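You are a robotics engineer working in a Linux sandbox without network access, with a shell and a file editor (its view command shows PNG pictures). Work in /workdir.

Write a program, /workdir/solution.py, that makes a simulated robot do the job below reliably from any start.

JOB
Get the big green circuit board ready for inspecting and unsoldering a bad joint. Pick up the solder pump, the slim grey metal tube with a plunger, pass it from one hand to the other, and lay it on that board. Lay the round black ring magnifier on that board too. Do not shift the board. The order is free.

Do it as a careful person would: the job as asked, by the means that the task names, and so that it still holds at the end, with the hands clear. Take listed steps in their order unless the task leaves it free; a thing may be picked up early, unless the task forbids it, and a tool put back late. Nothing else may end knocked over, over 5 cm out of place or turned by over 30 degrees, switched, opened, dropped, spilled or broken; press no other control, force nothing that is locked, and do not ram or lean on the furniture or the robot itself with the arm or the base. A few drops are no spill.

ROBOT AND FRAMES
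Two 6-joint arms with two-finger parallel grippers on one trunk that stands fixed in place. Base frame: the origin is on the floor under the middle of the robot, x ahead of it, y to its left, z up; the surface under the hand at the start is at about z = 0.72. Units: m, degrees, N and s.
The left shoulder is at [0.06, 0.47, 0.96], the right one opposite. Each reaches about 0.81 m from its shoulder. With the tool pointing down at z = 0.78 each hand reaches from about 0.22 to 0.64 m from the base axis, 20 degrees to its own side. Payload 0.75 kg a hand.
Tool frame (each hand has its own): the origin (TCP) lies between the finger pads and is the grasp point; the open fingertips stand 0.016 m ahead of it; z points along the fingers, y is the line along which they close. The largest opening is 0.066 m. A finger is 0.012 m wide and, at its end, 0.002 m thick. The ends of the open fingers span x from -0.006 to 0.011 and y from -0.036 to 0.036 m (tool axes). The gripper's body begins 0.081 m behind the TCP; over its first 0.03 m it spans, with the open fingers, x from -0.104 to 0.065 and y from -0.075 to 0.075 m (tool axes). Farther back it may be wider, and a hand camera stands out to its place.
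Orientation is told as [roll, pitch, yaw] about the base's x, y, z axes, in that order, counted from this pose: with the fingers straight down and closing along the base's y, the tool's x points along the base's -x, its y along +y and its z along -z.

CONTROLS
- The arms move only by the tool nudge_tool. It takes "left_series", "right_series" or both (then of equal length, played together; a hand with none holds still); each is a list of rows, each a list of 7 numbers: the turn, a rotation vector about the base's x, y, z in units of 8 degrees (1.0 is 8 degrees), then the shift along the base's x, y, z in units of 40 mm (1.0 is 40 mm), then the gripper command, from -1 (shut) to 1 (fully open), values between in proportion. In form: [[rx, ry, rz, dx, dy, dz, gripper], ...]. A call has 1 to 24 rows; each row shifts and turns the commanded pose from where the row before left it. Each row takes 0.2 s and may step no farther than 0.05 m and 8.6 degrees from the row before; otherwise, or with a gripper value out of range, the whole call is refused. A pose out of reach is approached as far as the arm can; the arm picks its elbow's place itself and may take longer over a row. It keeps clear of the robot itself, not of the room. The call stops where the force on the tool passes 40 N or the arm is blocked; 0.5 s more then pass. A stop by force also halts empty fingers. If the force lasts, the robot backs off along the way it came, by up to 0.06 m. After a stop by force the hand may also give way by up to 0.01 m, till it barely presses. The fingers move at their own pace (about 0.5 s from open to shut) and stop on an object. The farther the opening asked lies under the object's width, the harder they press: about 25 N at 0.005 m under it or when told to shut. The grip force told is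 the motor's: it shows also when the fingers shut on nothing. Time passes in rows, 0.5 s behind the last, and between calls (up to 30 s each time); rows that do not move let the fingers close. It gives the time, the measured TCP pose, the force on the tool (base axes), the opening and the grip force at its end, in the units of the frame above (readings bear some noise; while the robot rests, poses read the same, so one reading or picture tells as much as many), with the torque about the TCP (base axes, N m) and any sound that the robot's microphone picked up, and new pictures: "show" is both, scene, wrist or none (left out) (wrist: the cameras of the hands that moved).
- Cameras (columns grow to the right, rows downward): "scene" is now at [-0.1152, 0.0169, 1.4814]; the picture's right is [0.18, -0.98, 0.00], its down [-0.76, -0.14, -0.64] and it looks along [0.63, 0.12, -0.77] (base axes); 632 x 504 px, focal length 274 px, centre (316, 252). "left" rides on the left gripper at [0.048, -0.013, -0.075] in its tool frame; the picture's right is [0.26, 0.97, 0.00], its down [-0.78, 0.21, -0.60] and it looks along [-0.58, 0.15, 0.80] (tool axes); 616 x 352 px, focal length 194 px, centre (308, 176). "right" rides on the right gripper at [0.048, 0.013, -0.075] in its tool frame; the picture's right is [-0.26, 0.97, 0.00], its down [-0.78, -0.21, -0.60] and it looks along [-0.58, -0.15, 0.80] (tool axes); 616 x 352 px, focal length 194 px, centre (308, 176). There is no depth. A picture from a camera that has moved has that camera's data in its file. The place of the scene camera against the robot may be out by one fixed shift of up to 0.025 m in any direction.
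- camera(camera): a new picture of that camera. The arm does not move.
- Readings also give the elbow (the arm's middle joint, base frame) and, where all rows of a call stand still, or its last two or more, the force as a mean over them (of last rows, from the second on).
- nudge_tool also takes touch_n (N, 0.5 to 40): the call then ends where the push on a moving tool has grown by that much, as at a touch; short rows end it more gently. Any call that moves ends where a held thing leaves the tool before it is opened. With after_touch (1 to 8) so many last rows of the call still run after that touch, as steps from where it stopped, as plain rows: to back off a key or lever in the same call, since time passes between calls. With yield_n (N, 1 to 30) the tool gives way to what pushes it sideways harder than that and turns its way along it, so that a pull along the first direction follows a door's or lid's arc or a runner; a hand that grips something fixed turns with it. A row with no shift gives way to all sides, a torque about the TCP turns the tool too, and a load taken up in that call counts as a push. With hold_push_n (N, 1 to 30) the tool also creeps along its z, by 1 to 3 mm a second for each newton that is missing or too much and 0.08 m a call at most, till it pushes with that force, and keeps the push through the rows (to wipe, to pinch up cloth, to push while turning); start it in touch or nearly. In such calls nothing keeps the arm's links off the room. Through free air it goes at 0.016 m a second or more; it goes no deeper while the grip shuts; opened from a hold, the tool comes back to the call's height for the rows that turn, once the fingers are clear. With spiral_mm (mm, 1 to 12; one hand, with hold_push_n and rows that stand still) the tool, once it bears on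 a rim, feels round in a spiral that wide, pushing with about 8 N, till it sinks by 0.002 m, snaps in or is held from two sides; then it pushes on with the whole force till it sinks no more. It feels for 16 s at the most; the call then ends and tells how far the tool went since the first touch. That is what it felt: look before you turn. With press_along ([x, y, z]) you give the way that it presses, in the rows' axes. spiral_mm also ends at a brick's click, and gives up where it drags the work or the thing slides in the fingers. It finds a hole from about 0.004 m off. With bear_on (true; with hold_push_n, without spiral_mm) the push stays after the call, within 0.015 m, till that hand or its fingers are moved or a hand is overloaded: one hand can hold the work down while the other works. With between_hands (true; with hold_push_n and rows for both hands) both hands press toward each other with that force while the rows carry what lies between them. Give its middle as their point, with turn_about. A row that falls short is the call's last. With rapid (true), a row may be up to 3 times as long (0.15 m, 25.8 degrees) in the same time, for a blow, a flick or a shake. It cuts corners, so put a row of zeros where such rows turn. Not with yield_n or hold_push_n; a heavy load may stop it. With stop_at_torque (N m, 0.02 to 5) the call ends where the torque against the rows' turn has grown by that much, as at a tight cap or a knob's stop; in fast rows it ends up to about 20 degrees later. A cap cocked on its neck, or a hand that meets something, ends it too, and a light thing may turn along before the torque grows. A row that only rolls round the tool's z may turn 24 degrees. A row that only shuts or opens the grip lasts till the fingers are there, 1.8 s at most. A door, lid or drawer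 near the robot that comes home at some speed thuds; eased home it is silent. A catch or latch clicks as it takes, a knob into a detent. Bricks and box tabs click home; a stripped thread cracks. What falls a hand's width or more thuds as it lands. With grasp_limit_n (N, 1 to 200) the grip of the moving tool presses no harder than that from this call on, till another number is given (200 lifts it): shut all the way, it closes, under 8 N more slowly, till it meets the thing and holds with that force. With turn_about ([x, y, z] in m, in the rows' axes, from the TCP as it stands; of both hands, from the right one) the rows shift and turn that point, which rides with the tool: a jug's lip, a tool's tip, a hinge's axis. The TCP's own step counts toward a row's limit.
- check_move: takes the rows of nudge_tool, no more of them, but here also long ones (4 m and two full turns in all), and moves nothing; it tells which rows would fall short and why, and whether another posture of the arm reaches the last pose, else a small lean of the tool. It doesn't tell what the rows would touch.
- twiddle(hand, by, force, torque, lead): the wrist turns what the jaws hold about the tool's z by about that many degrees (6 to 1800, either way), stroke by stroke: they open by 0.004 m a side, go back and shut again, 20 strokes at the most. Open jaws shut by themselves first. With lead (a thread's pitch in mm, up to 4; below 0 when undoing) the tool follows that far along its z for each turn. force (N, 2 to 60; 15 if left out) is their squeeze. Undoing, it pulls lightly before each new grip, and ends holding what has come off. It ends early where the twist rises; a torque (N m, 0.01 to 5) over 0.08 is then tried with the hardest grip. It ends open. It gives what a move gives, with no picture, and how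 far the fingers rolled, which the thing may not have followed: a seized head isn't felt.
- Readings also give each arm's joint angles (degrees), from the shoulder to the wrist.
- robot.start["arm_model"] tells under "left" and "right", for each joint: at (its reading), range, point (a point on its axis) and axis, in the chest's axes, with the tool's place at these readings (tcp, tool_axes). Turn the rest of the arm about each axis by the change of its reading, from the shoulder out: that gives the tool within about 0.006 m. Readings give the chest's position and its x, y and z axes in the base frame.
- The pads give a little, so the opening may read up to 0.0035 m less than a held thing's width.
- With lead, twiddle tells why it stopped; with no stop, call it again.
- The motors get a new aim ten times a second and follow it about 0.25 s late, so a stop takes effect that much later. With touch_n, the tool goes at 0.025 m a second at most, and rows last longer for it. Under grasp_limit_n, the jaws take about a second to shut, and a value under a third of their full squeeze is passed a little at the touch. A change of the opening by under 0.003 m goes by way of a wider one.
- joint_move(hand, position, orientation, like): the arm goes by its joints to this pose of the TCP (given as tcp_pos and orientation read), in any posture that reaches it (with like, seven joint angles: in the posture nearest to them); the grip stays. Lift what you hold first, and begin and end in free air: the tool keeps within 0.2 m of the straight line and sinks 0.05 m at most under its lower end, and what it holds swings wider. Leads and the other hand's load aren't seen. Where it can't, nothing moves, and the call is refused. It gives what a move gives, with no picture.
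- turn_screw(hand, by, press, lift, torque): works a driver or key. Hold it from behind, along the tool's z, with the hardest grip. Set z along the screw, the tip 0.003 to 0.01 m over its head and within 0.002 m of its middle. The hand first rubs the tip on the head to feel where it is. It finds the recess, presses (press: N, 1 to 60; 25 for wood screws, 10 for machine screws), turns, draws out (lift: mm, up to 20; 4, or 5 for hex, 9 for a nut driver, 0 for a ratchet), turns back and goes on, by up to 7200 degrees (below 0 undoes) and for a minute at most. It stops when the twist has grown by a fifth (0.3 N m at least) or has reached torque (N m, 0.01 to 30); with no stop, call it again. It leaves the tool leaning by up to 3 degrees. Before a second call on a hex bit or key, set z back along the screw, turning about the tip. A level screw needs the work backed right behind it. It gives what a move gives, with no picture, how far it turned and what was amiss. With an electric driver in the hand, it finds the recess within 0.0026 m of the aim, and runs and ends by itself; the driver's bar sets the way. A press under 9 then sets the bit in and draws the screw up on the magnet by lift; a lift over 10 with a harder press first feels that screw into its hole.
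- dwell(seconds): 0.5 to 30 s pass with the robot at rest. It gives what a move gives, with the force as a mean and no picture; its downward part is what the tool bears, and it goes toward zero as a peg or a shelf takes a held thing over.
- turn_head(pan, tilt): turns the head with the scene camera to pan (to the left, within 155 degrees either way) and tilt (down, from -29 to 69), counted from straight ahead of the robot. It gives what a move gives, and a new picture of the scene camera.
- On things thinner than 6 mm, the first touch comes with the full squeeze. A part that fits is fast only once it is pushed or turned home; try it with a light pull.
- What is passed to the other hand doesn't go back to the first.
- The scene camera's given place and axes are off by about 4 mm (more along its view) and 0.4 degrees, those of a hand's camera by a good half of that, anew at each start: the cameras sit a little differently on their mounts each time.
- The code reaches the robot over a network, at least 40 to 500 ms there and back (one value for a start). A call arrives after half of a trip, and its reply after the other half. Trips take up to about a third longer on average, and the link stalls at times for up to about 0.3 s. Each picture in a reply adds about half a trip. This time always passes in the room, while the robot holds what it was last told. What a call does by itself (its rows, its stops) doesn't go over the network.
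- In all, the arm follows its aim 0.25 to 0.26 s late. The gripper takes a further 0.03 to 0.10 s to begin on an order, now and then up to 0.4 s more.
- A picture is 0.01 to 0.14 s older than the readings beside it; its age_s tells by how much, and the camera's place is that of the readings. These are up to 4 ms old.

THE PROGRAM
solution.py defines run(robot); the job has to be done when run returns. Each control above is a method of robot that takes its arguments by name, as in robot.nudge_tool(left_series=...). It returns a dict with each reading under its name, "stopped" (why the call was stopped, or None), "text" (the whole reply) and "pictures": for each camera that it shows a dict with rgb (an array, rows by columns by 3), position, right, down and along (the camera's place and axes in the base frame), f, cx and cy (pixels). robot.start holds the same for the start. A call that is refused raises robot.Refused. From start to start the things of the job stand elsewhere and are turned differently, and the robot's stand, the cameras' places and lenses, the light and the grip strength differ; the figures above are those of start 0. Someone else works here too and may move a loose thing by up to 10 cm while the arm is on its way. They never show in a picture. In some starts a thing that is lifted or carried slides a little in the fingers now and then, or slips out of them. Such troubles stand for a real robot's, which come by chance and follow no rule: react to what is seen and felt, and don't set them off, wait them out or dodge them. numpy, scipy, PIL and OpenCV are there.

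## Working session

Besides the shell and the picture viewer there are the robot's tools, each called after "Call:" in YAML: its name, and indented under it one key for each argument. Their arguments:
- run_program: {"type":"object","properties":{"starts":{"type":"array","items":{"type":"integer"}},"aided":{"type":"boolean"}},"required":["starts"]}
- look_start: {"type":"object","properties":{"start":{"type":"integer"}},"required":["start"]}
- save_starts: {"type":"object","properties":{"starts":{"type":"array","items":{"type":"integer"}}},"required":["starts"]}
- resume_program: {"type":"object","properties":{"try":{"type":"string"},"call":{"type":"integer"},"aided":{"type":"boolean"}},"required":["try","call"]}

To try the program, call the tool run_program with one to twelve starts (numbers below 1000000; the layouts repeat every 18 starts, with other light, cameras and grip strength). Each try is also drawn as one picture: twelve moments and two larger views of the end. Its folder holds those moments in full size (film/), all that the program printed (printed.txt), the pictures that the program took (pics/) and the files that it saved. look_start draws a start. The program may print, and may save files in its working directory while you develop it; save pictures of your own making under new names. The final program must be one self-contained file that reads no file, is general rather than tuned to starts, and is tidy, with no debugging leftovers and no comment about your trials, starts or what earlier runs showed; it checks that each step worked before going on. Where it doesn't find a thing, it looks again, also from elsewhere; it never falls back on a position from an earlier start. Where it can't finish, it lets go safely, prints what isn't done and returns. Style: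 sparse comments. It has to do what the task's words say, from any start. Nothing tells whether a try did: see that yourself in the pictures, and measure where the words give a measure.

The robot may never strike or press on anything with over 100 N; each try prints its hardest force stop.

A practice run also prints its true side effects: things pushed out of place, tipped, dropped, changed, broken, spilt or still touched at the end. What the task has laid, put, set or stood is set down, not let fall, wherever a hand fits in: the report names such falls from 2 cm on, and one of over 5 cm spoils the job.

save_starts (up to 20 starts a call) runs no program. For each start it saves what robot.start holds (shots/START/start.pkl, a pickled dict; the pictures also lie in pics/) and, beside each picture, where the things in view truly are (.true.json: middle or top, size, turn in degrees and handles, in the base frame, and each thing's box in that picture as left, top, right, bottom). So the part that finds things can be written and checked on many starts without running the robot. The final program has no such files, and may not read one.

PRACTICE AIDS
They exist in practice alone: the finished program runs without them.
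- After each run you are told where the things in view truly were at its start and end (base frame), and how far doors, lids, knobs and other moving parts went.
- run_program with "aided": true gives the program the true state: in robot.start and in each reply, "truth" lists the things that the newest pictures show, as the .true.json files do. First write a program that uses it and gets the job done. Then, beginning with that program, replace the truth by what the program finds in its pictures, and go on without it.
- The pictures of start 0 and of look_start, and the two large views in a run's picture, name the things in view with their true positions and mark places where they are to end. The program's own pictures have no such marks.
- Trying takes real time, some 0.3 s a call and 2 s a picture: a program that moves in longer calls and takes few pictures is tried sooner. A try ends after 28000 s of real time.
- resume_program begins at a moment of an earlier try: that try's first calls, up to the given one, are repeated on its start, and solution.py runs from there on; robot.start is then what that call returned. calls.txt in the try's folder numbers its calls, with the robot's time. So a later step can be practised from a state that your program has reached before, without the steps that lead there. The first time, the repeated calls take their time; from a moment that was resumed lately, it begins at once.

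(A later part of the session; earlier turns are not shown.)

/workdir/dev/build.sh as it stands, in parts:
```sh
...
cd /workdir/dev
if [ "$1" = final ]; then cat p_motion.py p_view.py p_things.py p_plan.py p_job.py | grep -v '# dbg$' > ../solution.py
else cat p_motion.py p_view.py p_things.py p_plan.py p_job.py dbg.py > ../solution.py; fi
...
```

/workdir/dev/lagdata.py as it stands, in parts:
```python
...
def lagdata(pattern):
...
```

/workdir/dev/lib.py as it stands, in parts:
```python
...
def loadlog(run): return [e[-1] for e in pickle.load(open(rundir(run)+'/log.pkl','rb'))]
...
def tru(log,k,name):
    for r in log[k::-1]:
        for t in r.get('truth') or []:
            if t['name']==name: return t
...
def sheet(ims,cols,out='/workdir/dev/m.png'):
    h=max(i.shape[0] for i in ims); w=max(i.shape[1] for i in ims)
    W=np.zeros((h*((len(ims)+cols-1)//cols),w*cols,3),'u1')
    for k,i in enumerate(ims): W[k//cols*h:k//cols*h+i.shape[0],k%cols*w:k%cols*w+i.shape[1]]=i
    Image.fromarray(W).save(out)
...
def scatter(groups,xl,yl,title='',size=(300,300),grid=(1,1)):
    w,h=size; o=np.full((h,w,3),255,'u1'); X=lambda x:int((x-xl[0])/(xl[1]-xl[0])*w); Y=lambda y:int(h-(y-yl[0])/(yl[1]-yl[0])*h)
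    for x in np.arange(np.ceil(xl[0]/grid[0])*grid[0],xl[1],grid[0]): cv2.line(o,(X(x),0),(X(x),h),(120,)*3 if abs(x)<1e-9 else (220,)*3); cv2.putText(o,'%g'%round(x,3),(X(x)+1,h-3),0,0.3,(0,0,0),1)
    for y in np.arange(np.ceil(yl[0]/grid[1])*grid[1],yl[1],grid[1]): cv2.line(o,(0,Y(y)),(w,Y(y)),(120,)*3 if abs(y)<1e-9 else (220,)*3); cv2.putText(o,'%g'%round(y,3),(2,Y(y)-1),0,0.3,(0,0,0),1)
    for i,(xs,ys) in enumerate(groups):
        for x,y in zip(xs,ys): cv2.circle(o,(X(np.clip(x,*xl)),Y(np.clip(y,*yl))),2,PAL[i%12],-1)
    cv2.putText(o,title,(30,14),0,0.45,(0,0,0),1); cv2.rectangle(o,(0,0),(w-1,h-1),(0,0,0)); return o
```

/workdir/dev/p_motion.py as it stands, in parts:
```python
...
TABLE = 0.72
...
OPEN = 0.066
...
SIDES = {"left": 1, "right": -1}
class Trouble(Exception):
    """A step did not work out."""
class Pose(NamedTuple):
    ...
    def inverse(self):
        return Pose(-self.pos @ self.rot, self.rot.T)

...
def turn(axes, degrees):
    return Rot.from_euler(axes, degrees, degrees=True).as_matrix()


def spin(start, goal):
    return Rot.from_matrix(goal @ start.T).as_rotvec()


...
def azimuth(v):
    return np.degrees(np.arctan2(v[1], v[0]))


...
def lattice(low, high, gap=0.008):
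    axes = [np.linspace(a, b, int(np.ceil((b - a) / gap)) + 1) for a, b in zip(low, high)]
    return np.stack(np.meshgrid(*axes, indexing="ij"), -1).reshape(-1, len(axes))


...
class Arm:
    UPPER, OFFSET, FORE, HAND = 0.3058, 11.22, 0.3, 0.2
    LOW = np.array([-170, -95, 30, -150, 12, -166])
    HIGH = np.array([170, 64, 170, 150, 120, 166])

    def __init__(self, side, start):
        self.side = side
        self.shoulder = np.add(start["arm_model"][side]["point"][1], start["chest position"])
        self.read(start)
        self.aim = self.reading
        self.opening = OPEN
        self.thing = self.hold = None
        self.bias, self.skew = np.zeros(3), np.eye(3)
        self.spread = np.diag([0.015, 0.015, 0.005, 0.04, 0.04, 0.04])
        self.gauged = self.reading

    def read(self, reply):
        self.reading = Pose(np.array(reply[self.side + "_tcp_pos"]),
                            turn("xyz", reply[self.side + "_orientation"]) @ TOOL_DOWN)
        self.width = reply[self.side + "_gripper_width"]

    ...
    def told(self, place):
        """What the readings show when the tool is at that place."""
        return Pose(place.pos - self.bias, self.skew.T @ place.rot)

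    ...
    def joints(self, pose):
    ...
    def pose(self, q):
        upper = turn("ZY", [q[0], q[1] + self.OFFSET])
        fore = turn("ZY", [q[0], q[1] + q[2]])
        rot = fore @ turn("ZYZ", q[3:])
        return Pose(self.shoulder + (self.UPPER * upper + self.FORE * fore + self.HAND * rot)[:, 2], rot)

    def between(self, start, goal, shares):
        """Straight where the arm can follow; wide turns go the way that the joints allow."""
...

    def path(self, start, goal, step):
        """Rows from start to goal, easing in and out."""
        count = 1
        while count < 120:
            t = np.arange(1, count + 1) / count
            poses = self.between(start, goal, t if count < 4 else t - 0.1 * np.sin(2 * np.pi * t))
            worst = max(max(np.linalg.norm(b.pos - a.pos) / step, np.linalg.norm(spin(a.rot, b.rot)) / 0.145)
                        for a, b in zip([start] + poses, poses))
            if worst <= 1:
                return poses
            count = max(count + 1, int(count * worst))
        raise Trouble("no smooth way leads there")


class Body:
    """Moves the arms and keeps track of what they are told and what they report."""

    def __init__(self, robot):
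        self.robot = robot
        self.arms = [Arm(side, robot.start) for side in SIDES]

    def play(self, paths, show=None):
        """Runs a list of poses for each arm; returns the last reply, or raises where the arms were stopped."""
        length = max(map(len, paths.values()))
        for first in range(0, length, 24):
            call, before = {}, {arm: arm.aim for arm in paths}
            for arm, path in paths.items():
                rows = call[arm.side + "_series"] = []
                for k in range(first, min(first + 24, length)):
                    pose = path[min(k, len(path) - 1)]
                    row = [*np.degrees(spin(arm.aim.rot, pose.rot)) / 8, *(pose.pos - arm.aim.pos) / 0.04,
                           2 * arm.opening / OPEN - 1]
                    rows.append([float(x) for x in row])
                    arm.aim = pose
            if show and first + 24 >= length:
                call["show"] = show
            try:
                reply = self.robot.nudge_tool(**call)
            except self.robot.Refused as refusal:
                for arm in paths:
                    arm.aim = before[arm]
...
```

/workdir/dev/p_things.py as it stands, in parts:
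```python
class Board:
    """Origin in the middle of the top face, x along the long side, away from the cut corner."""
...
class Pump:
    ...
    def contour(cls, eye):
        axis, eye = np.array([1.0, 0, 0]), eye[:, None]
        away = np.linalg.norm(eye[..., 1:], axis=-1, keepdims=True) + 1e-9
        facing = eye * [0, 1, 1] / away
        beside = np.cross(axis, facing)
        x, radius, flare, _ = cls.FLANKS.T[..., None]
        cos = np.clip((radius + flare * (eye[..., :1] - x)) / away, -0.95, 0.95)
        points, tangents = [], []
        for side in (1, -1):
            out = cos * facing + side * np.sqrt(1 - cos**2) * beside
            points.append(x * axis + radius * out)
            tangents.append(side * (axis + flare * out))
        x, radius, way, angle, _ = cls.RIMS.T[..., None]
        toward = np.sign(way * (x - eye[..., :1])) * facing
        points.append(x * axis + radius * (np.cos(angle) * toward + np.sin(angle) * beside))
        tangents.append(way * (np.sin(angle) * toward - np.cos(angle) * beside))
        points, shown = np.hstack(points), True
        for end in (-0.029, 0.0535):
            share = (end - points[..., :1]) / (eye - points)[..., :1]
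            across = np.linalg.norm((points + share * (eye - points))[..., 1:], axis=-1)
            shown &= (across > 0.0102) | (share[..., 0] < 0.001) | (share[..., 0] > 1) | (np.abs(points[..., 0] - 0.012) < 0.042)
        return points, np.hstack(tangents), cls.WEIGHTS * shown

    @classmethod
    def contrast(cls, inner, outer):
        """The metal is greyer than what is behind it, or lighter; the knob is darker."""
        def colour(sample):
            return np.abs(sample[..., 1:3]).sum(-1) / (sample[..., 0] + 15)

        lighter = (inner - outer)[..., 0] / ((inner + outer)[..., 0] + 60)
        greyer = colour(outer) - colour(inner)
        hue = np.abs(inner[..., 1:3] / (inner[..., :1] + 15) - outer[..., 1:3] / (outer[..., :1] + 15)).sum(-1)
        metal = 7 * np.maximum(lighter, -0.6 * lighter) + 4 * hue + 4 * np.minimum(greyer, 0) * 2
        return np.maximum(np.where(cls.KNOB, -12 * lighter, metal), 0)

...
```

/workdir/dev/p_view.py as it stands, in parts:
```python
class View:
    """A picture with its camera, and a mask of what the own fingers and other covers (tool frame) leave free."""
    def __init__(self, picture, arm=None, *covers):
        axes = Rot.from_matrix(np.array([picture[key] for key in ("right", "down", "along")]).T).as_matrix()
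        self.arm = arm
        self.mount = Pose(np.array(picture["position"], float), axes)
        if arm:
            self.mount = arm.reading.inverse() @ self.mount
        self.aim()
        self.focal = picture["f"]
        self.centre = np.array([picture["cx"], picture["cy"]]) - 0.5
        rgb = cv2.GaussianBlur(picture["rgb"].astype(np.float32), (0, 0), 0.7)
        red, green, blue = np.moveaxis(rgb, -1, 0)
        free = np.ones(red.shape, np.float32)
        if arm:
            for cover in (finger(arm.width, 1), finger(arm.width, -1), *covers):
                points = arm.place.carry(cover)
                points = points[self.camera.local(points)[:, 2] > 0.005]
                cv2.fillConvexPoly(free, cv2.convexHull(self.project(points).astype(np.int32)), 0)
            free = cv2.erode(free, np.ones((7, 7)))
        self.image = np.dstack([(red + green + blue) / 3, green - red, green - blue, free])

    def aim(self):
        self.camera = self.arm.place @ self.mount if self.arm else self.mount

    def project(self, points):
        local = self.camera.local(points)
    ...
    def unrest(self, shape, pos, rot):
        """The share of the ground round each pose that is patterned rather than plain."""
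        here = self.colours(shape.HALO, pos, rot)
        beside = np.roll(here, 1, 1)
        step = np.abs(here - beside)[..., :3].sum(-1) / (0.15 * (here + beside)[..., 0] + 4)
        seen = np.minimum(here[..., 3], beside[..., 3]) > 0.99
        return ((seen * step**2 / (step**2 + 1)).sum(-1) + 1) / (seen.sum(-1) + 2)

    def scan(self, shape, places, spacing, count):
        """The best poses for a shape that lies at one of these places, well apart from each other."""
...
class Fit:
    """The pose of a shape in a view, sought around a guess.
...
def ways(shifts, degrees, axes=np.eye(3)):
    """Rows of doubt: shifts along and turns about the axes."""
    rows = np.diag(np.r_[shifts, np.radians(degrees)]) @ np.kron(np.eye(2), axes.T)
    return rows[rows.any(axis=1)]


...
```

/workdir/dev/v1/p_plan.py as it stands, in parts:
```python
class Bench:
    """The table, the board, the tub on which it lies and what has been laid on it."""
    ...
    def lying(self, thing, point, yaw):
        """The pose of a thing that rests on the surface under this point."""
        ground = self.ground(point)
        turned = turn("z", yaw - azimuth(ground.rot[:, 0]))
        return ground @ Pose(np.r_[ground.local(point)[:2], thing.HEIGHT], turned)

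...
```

View /workdir/dev/m.png

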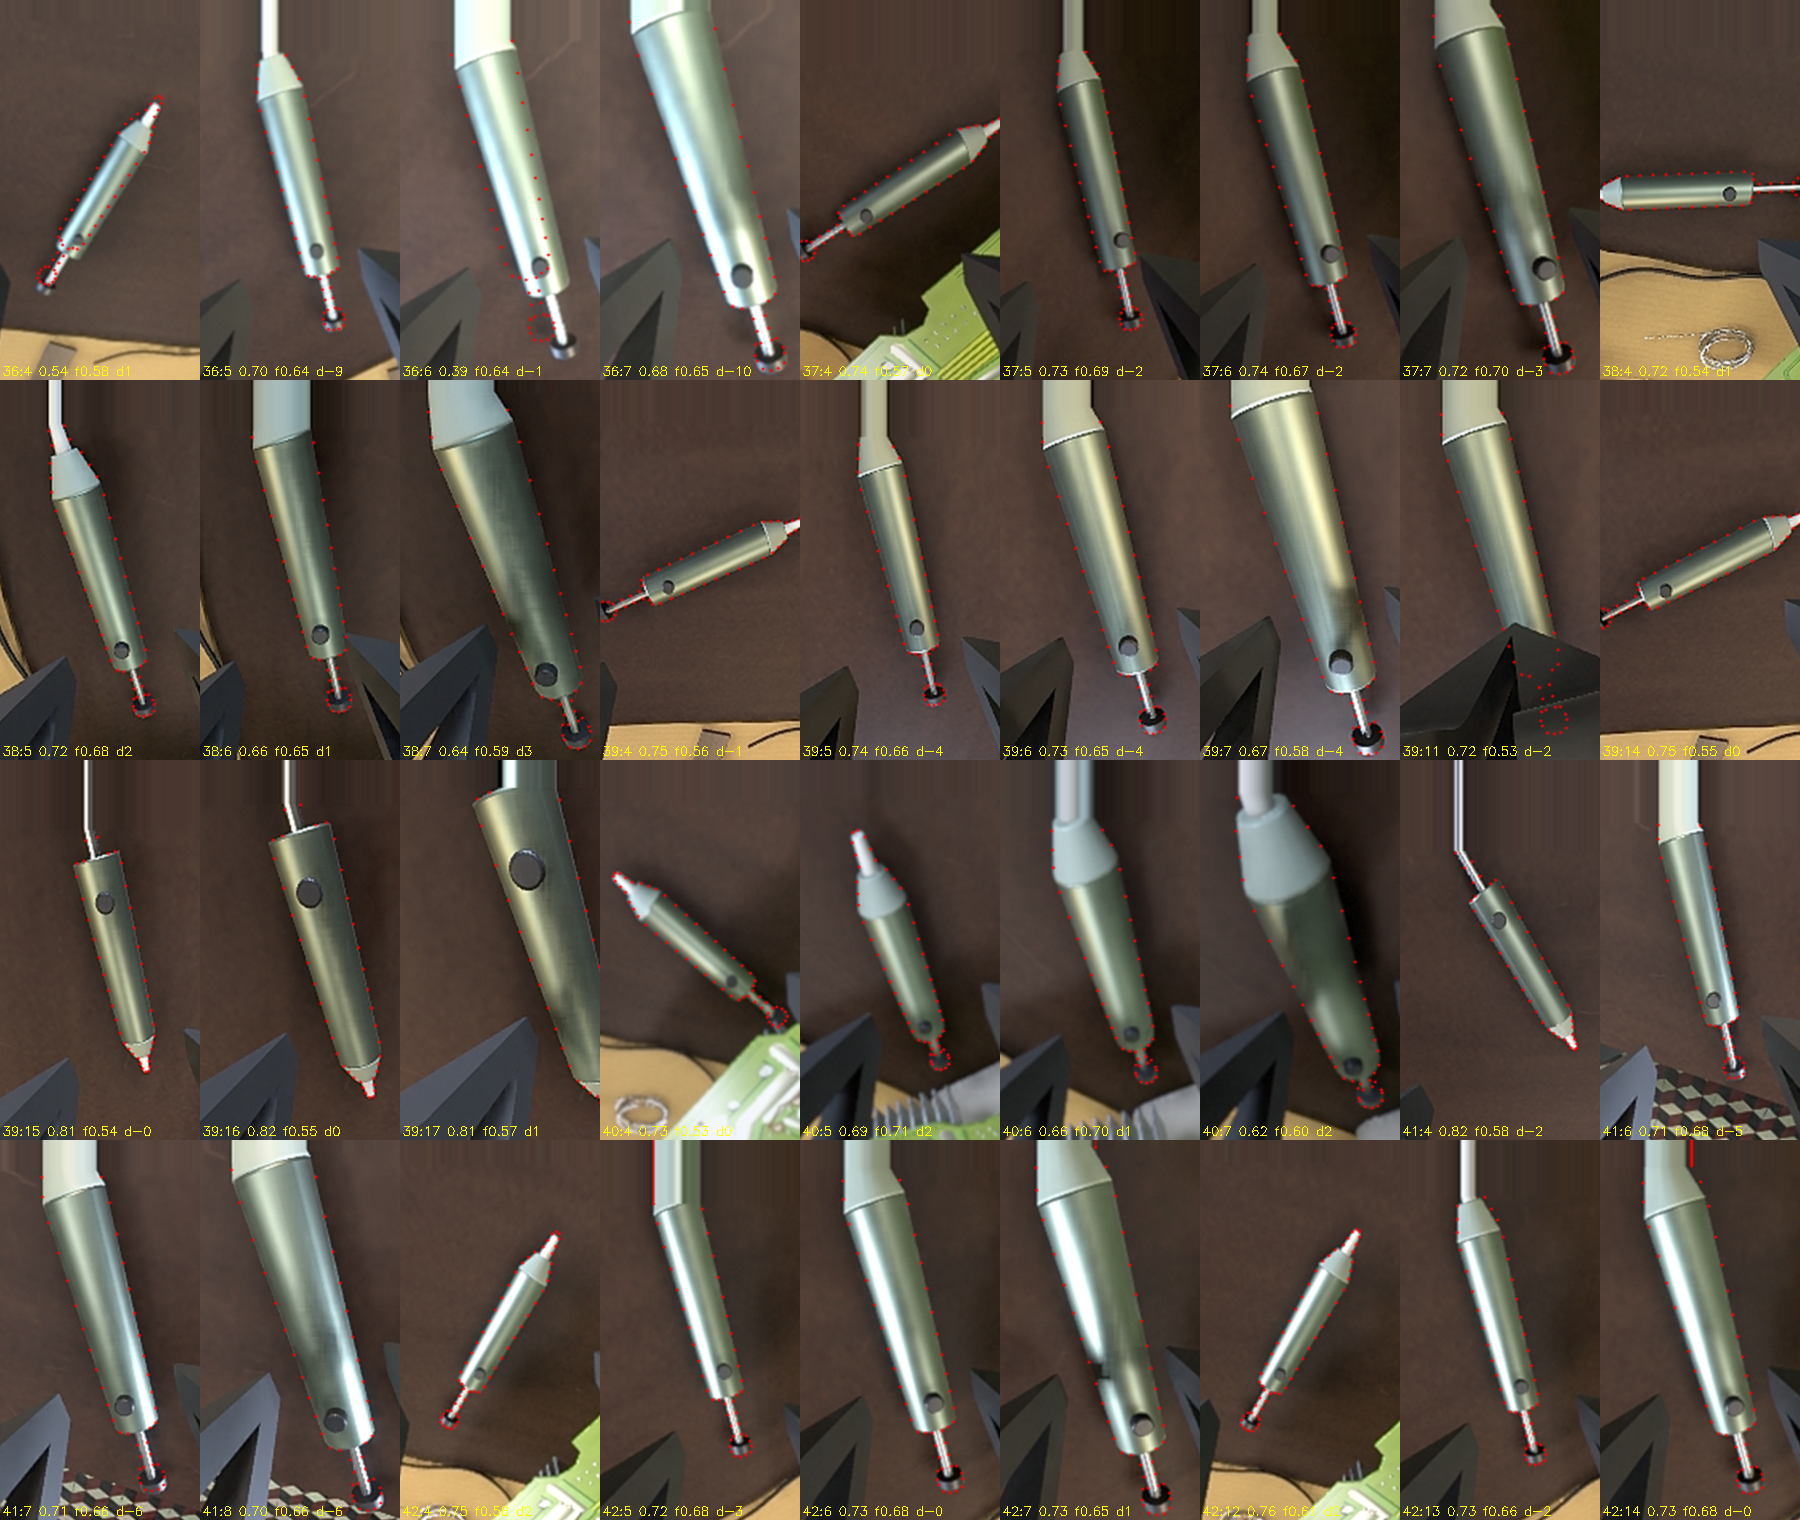

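```bash
cd /workdir/dev; cat > lag2.py <<'EOF'
from lib import *
from lagdata import lagdata
D=lagdata('00[89]_*')
runs=sorted({d['run'] for d in D})
# drop everything after first stop
out=[]
for run in runs:
  for side in SIDES:
    for d in [d for d in D if d['run']==run and d['side']==side]:
        if d['bad']: break
        out.append(d)
for j in range(6):
    print('joint',j)
    for run in runs:
        t=run
        for side in SIDES:
            F,B=[],[]
            for d in out:
                if d['run']!=run or d['side']!=side: continue
                c=d['cs'][:,j]; lead=c[-1]-d['q'][j]
                # last monotonic run of the command
                W=3.2 if j==1 else 1.5
                if len(c)>1 and abs(d['q'][j]-d['q0'][j])>0.15:
                    k=len(c)-1; dirn=0
                    for x in c[::-1]:
                        if abs(c[-1]-x)>W: dirn=np.sign(c[-1]-x); break
                    if not dirn and (np.diff(c)*np.sign(d['q'][j]-d['q0'][j])>=-1e-6).all(): dirn=np.sign(d['q'][j]-d['q0'][j])
                    if dirn>0 and c[-1]>=c[-6:].max()-1e-6: F.append(lead)
                    if dirn<0 and c[-1]<=c[-6:].min()+1e-6: B.append(lead)
            t+='  %s F %5.2f+-%.2f B %5.2f+-%.2f'%(side[0],np.median(F),np.std(F),np.median(B),np.std(B))
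        print(t)
G=[[d for d in out if d['run']==run and abs(d['q'][1]-d['q0'][1])>0.3] for run in runs]
r=lambda d:np.hypot(d['pos'][0]-0.06,abs(d['pos'][1]-0.47*SIDES[d['side']]))
sheet([scatter([([r(d) for d in g],[d['cs'][-1,j]-d['q'][j] for d in g]) for g in G],(0.2,0.8),(-L,L),'lead %d v reach'%j,(600,600),(.1,.5)) for j,L in ((0,1.5),(1,3),(2,1.5))],3)
EOF
python lag2.py 2>&1 | grep -v -i warn
```

```text
joint 0
start36  l F -0.13+-0.24 B -0.25+-0.24  r F  0.22+-0.21 B -0.03+-0.24
start37  l F -0.05+-0.44 B -0.30+-0.27  r F -0.04+-0.20 B -0.29+-0.43
start38  l F  0.61+-0.48 B -0.31+-0.28  r F  0.36+-0.28 B  0.08+-0.33
start39  l F -0.34+-0.11 B -0.63+-0.20  r F  0.35+-0.26 B -0.42+-0.31
start40  l F -0.23+-0.12 B -0.45+-0.08  r F  0.48+-0.24 B  0.25+-0.26
start41  l F -0.53+-0.16 B -0.52+-0.20  r F -0.19+-0.26 B -0.47+-0.45
start42  l F -0.23+-0.10 B -0.50+-0.08  r F  0.11+-0.21 B -0.06+-0.24
joint 1
start36  l F  0.63+-0.38 B -1.72+-0.72  r F  0.55+-0.81 B -1.76+-0.89
start37  l F  0.72+-0.17 B -1.38+-0.42  r F  1.26+-0.37 B -1.16+-0.17
start38  l F  0.96+-0.13 B -1.23+-0.29  r F  0.17+-0.17 B -1.41+-1.02
start39  l F  0.71+-0.15 B -1.51+-0.41  r F  0.62+-0.26 B -1.43+-0.30
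start40  l F  0.71+-0.30 B -1.66+-0.58  r F  0.16+-0.31 B -1.61+-0.36
start41  l F  1.23+-0.44 B -1.13+-0.58  r F  0.51+-0.16 B -1.22+-0.30
start42  l F  0.47+-0.36 B -2.26+-0.65  r F  1.18+-0.35 B -1.00+-0.00
joint 2
start36  l F  0.31+-0.84 B -1.05+-0.94  r F  0.56+-1.37 B -1.02+-1.54
start37  l F -0.75+-0.55 B -1.39+-0.42  r F -0.37+-0.47 B -1.36+-0.45
start38  l F -0.37+-0.70 B -1.56+-0.41  r F  0.54+-0.98 B  0.50+-0.83
start39  l F -0.26+-0.74 B -0.89+-0.61  r F  0.50+-0.50 B -0.64+-0.35
start40  l F -0.10+-0.64 B -1.02+-0.67  r F  0.58+-0.56 B -0.11+-0.64
start41  l F -1.08+-1.02 B -1.24+-1.11  r F  1.20+-0.59 B -0.58+-0.71
start42  l F  1.10+-0.49 B -0.34+-0.84  r F -0.55+-0.53 B -1.33+-0.44
joint 3
start36  l F  1.14+-0.80 B  0.83+-0.78  r F -0.48+-0.51 B -0.93+-0.56
start37  l F  1.01+-1.06 B  0.87+-0.60  r F -0.24+-0.71 B -0.84+-0.65
start38  l F  1.13+-1.16 B  0.60+-0.76  r F -0.81+-0.16 B -1.19+-0.22
start39  l F  1.33+-0.26 B  0.38+-0.47  r F -0.78+-0.84 B -0.94+-0.54
start40  l F  1.08+-0.13 B  0.49+-0.31  r F -0.96+-0.44 B -1.22+-0.61
start41  l F  1.58+-0.80 B  0.91+-0.91  r F  1.97+-1.18 B -0.55+-1.04
start42  l F  1.24+-0.55 B -0.11+-0.56  r F  0.19+-0.32 B -0.75+-0.00
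joint 4
start36  l F -0.13+-1.23 B  0.12+-1.06  r F  0.12+-1.32 B  0.77+-1.72
start37  l F  0.15+-0.54 B  0.23+-0.52  r F  1.14+-0.66 B  0.17+-0.53
start38  l F  0.05+-0.58 B  0.25+-0.54  r F -0.35+-1.47 B -2.53+-1.26
start39  l F -0.48+-0.91 B -0.41+-1.20  r F -0.06+-0.78 B -0.40+-1.03
start40  l F -0.32+-1.05 B -0.14+-1.04  r F -0.52+-0.63 B -1.78+-0.41
start41  l F  0.13+-1.63 B  0.10+-1.19  r F -0.25+-1.37 B -2.57+-1.30
start42  l F -1.40+-0.66 B -1.68+-0.58  r F -0.12+-0.00 B  0.12+-0.29
joint 5
start36  l F -0.26+-0.95 B -0.75+-0.87  r F  0.17+-0.50 B  0.58+-0.68
start37  l F -0.34+-0.54 B -0.89+-0.80  r F  0.03+-0.46 B -0.13+-0.72
start38  l F  0.18+-0.83 B -0.92+-0.98  r F  0.63+-0.43 B  0.22+-0.30
start39  l F -0.46+-0.54 B -1.04+-0.26  r F  0.50+-1.00 B -0.49+-1.34
start40  l F -0.14+-0.54 B -0.75+-0.20  r F  0.74+-0.69 B  1.24+-0.76
start41  l F -0.01+-1.13 B -1.29+-1.05  r F -1.85+-1.28 B -1.97+-1.19
start42  l F  0.75+-0.53 B -0.30+-0.66  r F  0.37+-0.65 B -0.49+-0.25
```

View /workdir/dev/m.png

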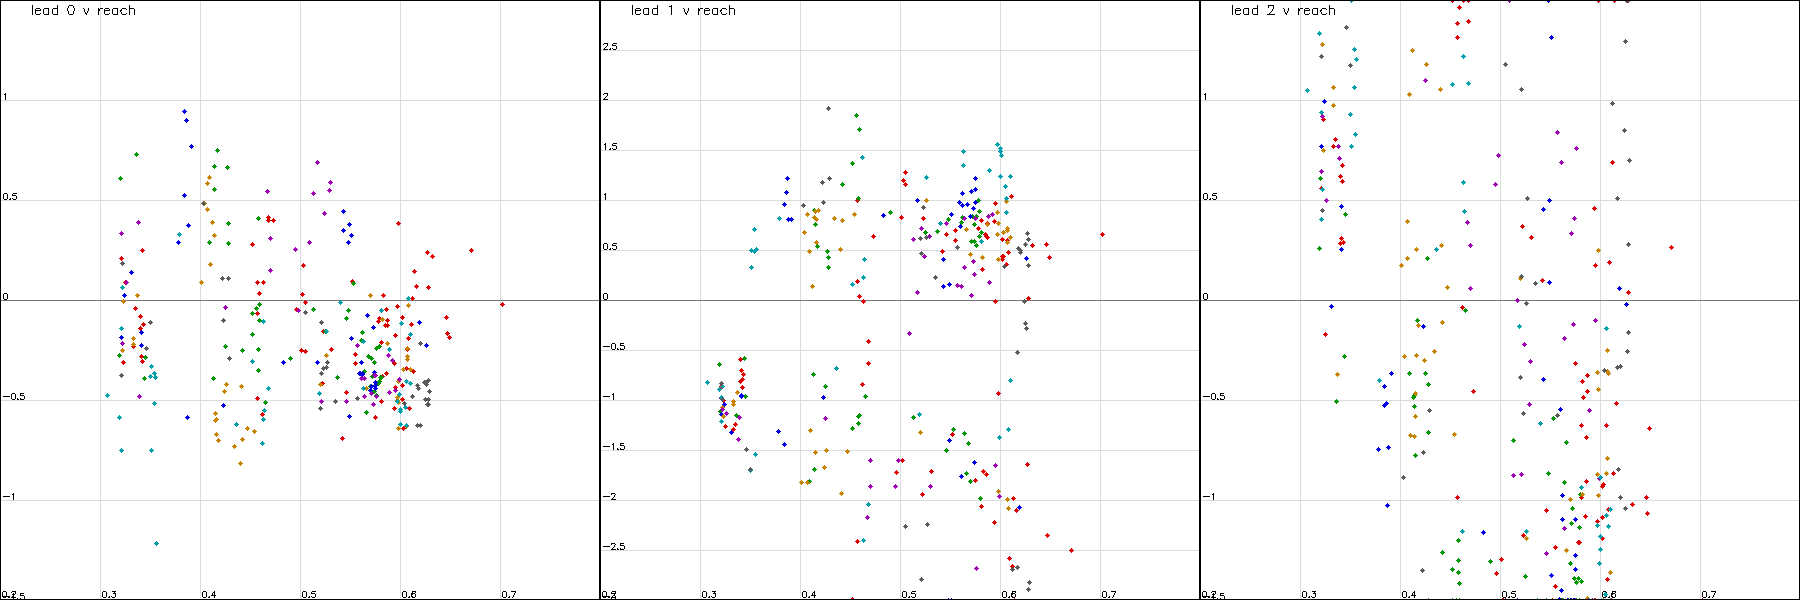

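View /workdir/start0/pics/000_scene.png

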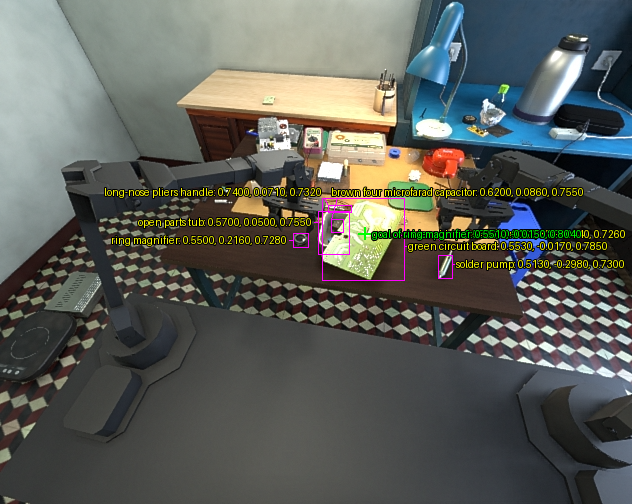

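```bash
cd /workdir/dev; cat > lag3.py <<'EOF'
from lib import *
from lagdata import lagdata
D=lagdata('00[89]_*')
runs=sorted({d['run'] for d in D})
seqs=[[d for d in D if d['run']==run and d['side']==side] for run in runs for side in SIDES]
def resid(j,W):
    R=[]
    for s in seqs:
        play=W/2; ok=False
        for d in s:
            c=d['cs'][:,j]; p0=play
            for x in np.diff(c): play=np.clip(play+x,0,W)
            pred=c[-1]-c[0]-(play-p0)
            if ok and not d['bad'] and len(c)>1 and np.abs(d['cs']-d['cs'][0]).max()<25 and np.abs(d['cs']-d['cs'][0]).max()>0.01 and np.abs(d['F']).max()<14: R.append((d['q'][j]-d['q0'][j]-pred,abs(play-p0)>0.1*W))
            ok=not d['bad']
    return np.array(R)
for j in range(6):
    print(j,' '.join('%.1f:%.3f'%(W,np.abs(resid(j,W)[:,0]).mean()) for W in ([0,1.4,1.8,2.2,2.4,2.6,3.0,3.4] if j==1 else [0,.2,.4,.6,.8,1,1.3,1.6,2])))
EOF
python lag3.py
```

```text
0 0.0:0.114 0.2:0.080 0.4:0.081 0.6:0.109 0.8:0.135 1.0:0.163 1.3:0.205 1.6:0.242 2.0:0.281
1 0.0:0.721 1.4:0.368 1.8:0.288 2.2:0.235 2.4:0.220 2.6:0.223 3.0:0.268 3.4:0.345
2 0.0:0.325 0.2:0.285 0.4:0.260 0.6:0.263 0.8:0.278 1.0:0.310 1.3:0.362 1.6:0.421 2.0:0.492
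3 0.0:0.276 0.2:0.255 0.4:0.253 0.6:0.265 0.8:0.283 1.0:0.311 1.3:0.357 1.6:0.402 2.0:0.455
4 0.0:0.238 0.2:0.218 0.4:0.229 0.6:0.259 0.8:0.296 1.0:0.338 1.3:0.409 1.6:0.484 2.0:0.588
5 0.0:0.330 0.2:0.306 0.4:0.297 0.6:0.309 0.8:0.332 1.0:0.357 1.3:0.405 1.6:0.453 2.0:0.521
```

```bash
cd /workdir/dev; python - <<'EOF'
import re
s=open('p_motion.py').read()
s=s.replace('''    HIGH = np.array([170, 64, 170, 150, 120, 166])
''','''    HIGH = np.array([170, 64, 170, 150, 120, 166])
    PLAY = np.array([0.25, 2.3, 0.45, 0.25, 0.2, 0.3])
''')
s=s.replace('''        self.aim = self.reading
        self.opening = OPEN''','''        self.lead = np.zeros(6)
        self.opening = OPEN''')
i=s.index('    def path(self, start, goal, step):')
s=s[:i]+'''    def path(self, start, goal, step):
        """Poses from start to goal, easing in and out."""
        count = 1
        while count < 120:
            t = np.arange(1, count + 1) / count
            poses = self.between(start, goal, t if count < 4 else t - 0.1 * np.sin(2 * np.pi * t))
            worst = max(max(np.linalg.norm(b.pos - a.pos) / step, np.linalg.norm(spin(a.rot, b.rot)) / 0.125)
                        for a, b in zip([start] + poses, poses))
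            if worst <= 1:
                return poses
            count = max(count + 1, int(count * worst))
        raise Trouble("no smooth way leads there")

    def rows(self, places, step):
        """Turns and shifts through these places. Where a joint turns back, its play is taken up first."""
        def aim(pose):
            q = self.joints(pose)
            return self.pose(q + self.lead) @ self.pose(q).inverse() @ pose

        poses = [self.reading]
        for place in places:
            poses += self.path(poses[-1], self.told(place), step)
        aims = [aim(self.reading)]
        for a, b in zip(poses, poses[1:]):
            change, before = self.joints(b) - self.joints(a), self.lead
            self.lead = np.where(np.abs(change) > 0.03, np.sign(change) * self.PLAY / 2, before)
            aims += [aim(a), aim(b)] if self.lead[1] != before[1] else [aim(b)]
        return [np.r_[np.degrees(spin(a.rot, b.rot)) / 8, (b.pos - a.pos) / 0.04] for a, b in zip(aims, aims[1:])]


class Body:
    """Moves the arms and keeps their readings up to date."""

    def __init__(self, robot):
        self.robot = robot
        self.arms = [Arm(side, robot.start) for side in SIDES]

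    def play(self, series, show=False):
        """Runs the rows of each arm and gives the last pictures; raises where the arms were stopped."""
        length = max(map(len, series.values())) + show
        for first in range(0, length, 24):
            call = {"show": "wrist"} if show and first + 24 >= length else {}
            for arm, rows in series.items():
                part = np.pad(rows, ((0, length - len(rows)), (0, 0)))[first:first + 24]
                call[arm.side + "_series"] = [row + [float(2 * arm.opening / OPEN - 1)] for row in part.tolist()]
            try:
                reply = self.robot.nudge_tool(**call)
            except self.robot.Refused as refusal:
                raise Trouble(refusal)
            for arm in self.arms:
                arm.read(reply)
            short = [key for key in reply if "out of reach" in key]
            if reply["stopped"] or short:
                raise Trouble(reply["stopped"] or short[0])
        return reply.get("pictures")

    def move(self, arm, *places, step=0.012, show=False):
        return self.play({arm: arm.rows(places, step)}, show)

    def jaws(self, arm, opening, show=False):
        arm.opening = min(opening, OPEN)
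        return self.play({arm: np.zeros((2, 6))}, show)
'''
open('p_motion.py','w').write(s)

s=open('p_view.py').read()
s=s.replace('''        self.mount = Pose(np.array(picture["position"], float), axes)
        if arm:
            self.mount = arm.reading.inverse() @ self.mount
        self.aim()
''','''        self.camera = Pose(np.array(picture["position"], float), axes)
        if arm:
            self.camera = arm.place @ arm.reading.inverse() @ self.camera
''')
s=s.replace('''    def aim(self):
        self.camera = self.arm.place @ self.mount if self.arm else self.mount

''','')
open('p_view.py','w').write(s)

s=open('p_things.py').read()
s=s.replace('''        points, shown = np.hstack(points), True
        for end in (-0.029, 0.0535):
            share = (end - points[..., :1]) / (eye - points)[..., :1]
            across = np.linalg.norm((points + share * (eye - points))[..., 1:], axis=-1)
            shown &= (across > 0.0102) | (share[..., 0] < 0.001) | (share[..., 0] > 1) | (np.abs(points[..., 0] - 0.012) < 0.042)
        return points, np.hstack(tangents), cls.WEIGHTS * shown
''','''        points, hidden = np.hstack(points), False
        for end in (-0.029, 0.0535):
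            share = (end - points[..., :1]) / (eye - points)[..., :1]
            across = np.linalg.norm((points + share * (eye - points))[..., 1:], axis=-1)
            hidden |= (across < 0.0102) & (np.abs(share[..., 0] - 0.5) < 0.499)
        on_barrel = np.abs(points[..., 0] - 0.012) < 0.042
        return points, np.hstack(tangents), cls.WEIGHTS * (on_barrel | ~hidden)
''')
s=s.replace("+ 4 * np.minimum(greyer, 0) * 2","+ 8 * np.minimum(greyer, 0)")
open('p_things.py','w').write(s)
EOF
cat > sc.py <<'EOF'
# scene tests: board and things from the parked scene views
from lib import *
for run in sorted(glob.glob('/workdir/runs/00[789]_*')):
    name=os.path.basename(run); log=loadlog(name)
    k=next(k for k,r in enumerate(log) if k>0 and 'scene' in (r.get('pictures') or {}))
    view=View(log[k]['pictures']['scene']); t0=time.time()
    places = lattice([0.25, -0.4, TABLE + Board.HEIGHT], [0.75, 0.4, TABLE + Board.HEIGHT], 0.015)
    gs=view.scan(Board, places, 0.015, 2); t1=time.time()
    fits = [Fit(view, Board, Pose(guess.pos, guess.rot @ turn("ZYX", [flip, *Board.SLOPE])), ways([0.012, 0.012, 0.005], [0.5, 0.5, 3])) for guess in gs for flip in (0, 180)]
    f=max(fits,key=lambda f:f.score); b=tru(log,0,'green circuit board')
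    txt='%s %d board %s err %s yaw %.1f t %.1f %.1f'%(name,k,np.round([f.score for f in fits],2),np.round((f.pose.pos-np.r_[b['centre'][:2],.801])*1000),azimuth(f.pose.rot[:,0]),t1-t0,time.time()-t1)
    bench=Bench(Pose(np.r_[f.pose.pos[:2],.801],turn('ZYX',[azimuth(f.pose.rot[:,0]),1,2.5])))
    for thing in (Pump,Ring):
        t0=time.time(); t=tru(log,k,thing.NAME); R=[]
        if not t: txt+=' | none'; continue
        for g in view.scan(thing,bench.places(thing,np.array([.46,0]),np.array([.24,.56])),thing.SPACING,4):
            f=Fit(view,thing,bench.lying(thing,g.pos,azimuth(g.rot[:,0])),ways([.004,.004,.001],[0,0,5]))
            u=view.unrest(thing,f.pose.pos[None],f.pose.rot[None])[0]
            R.append('%s%.2f'%('*' if np.linalg.norm(f.pose.pos[:2]-t['centre'][:2])<0.05 else '',f.score-0.7*u))
        txt+=' | '+' '.join(R)+' t%.1f'%(time.time()-t0)
    print(txt,flush=True)
EOF
time python sc.py
```

```text
007_start18 1 board [0.26 0.26 0.36 0.43] err [3. 6. 0.] yaw -16.4 t 0.7 1.9 | *0.64 *0.64 0.41 0.29 t1.7 | *0.72 0.41 0.46 0.37 t0.4
007_start19 1 board [0.66 0.56 0.19 0.16] err [ 9. 10. -0.] yaw -16.0 t 0.9 1.9 | *0.47 *0.51 0.23 0.38 t1.5 | 0.40 *0.71 0.56 0.49 t0.4
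007_start20 1 board [0.58 0.53 0.26 0.23] err [-31.  -3.   1.] yaw -16.2 t 0.9 1.9 | *0.65 *0.46 0.40 0.39 t1.1 | *0.71 0.42 0.42 0.52 t0.4
007_start21 1 board [0.6  0.52 0.31 0.37] err [ 1. -4.  1.] yaw -16.1 t 1.2 2.0 | *0.61 *0.41 0.39 0.41 t1.4 | *0.77 0.53 0.53 0.50 t0.4
007_start22 1 board [0.48 0.57 0.3  0.56] err [ 6. -3. -1.] yaw -16.4 t 1.0 2.0 | *0.51 0.36 0.35 0.34 t1.7 | *0.78 0.50 0.50 0.48 t0.4
007_start23 1 board [0.52 0.6  0.3  0.35] err [-17.  14.   0.] yaw -16.3 t 1.3 2.1 | *0.66 *0.50 0.39 0.38 t1.5 | *0.73 0.62 0.57 0.43 t0.4
007_start24 1 board [0.66 0.53 0.37 0.34] err [ 1. -3.  1.] yaw -16.2 t 1.1 2.1 | *0.61 *0.62 0.39 0.28 t1.6 | *0.78 0.76 0.61 0.53 t0.5
007_start25 1 board [0.53 0.63 0.21 0.17] err [-10.  15.  -1.] yaw -16.3 t 1.2 2.1 | *0.60 0.43 0.41 0.24 t1.3 | *0.74 0.49 0.47 0.44 t0.4
007_start26 1 board [0.35 0.45 0.23 0.25] err [-8. 11.  1.] yaw -16.5 t 0.8 2.1 | *0.65 0.42 0.34 0.35 t1.7 | *0.71 0.48 0.54 0.54 t0.5
008_start36 2 board [0.5  0.42 0.21 0.27] err [-20.  11.   0.] yaw -16.7 t 1.0 2.1 | *0.63 *0.66 0.22 0.30 t1.7 | *0.79 0.42 0.47 0.39 t0.4
009_start37 2 board [0.6  0.53 0.27 0.27] err [-26.   5.   1.] yaw -16.0 t 1.1 2.1 | *0.48 *0.52 0.38 0.37 t1.1 | *0.74 0.56 0.48 0.52 t0.4
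009_start38 2 board [0.62 0.52 0.3  0.29] err [-18.  12.   0.] yaw -16.4 t 1.2 2.2 | *0.66 0.49 0.36 0.33 t1.4 | *0.72 0.49 0.52 0.49 t0.5
009_start39 2 board [0.53 0.61 0.3  0.33] err [-14. -13.   0.] yaw -16.5 t 1.2 2.2 | *0.63 0.60 0.44 0.36 t1.3 | *0.74 0.58 0.37 0.48 t0.4
009_start40 2 board [0.45 0.55 0.22 0.25] err [-12.  21.  -1.] yaw -16.0 t 1.3 2.1 | *0.49 0.30 0.33 0.30 t1.8 | *0.72 0.55 0.54 0.44 t0.4
009_start41 2 board [0.52 0.6  0.27 0.34] err [  3. -13.  -0.] yaw -16.5 t 1.2 2.1 | *0.65 *0.54 0.40 0.37 t1.6 | *0.80 0.50 0.51 0.51 t0.4
009_start42 2 board [0.69 0.56 0.29 0.3 ] err [-19.  11.   1.] yaw -16.3 t 1.4 2.2 | *0.62 *0.58 0.41 0.38 t1.3 | *0.78 0.63 0.50 0.38 t0.4
real	1m21.634s
user	1m21.153s
sys	0m2.846s
```

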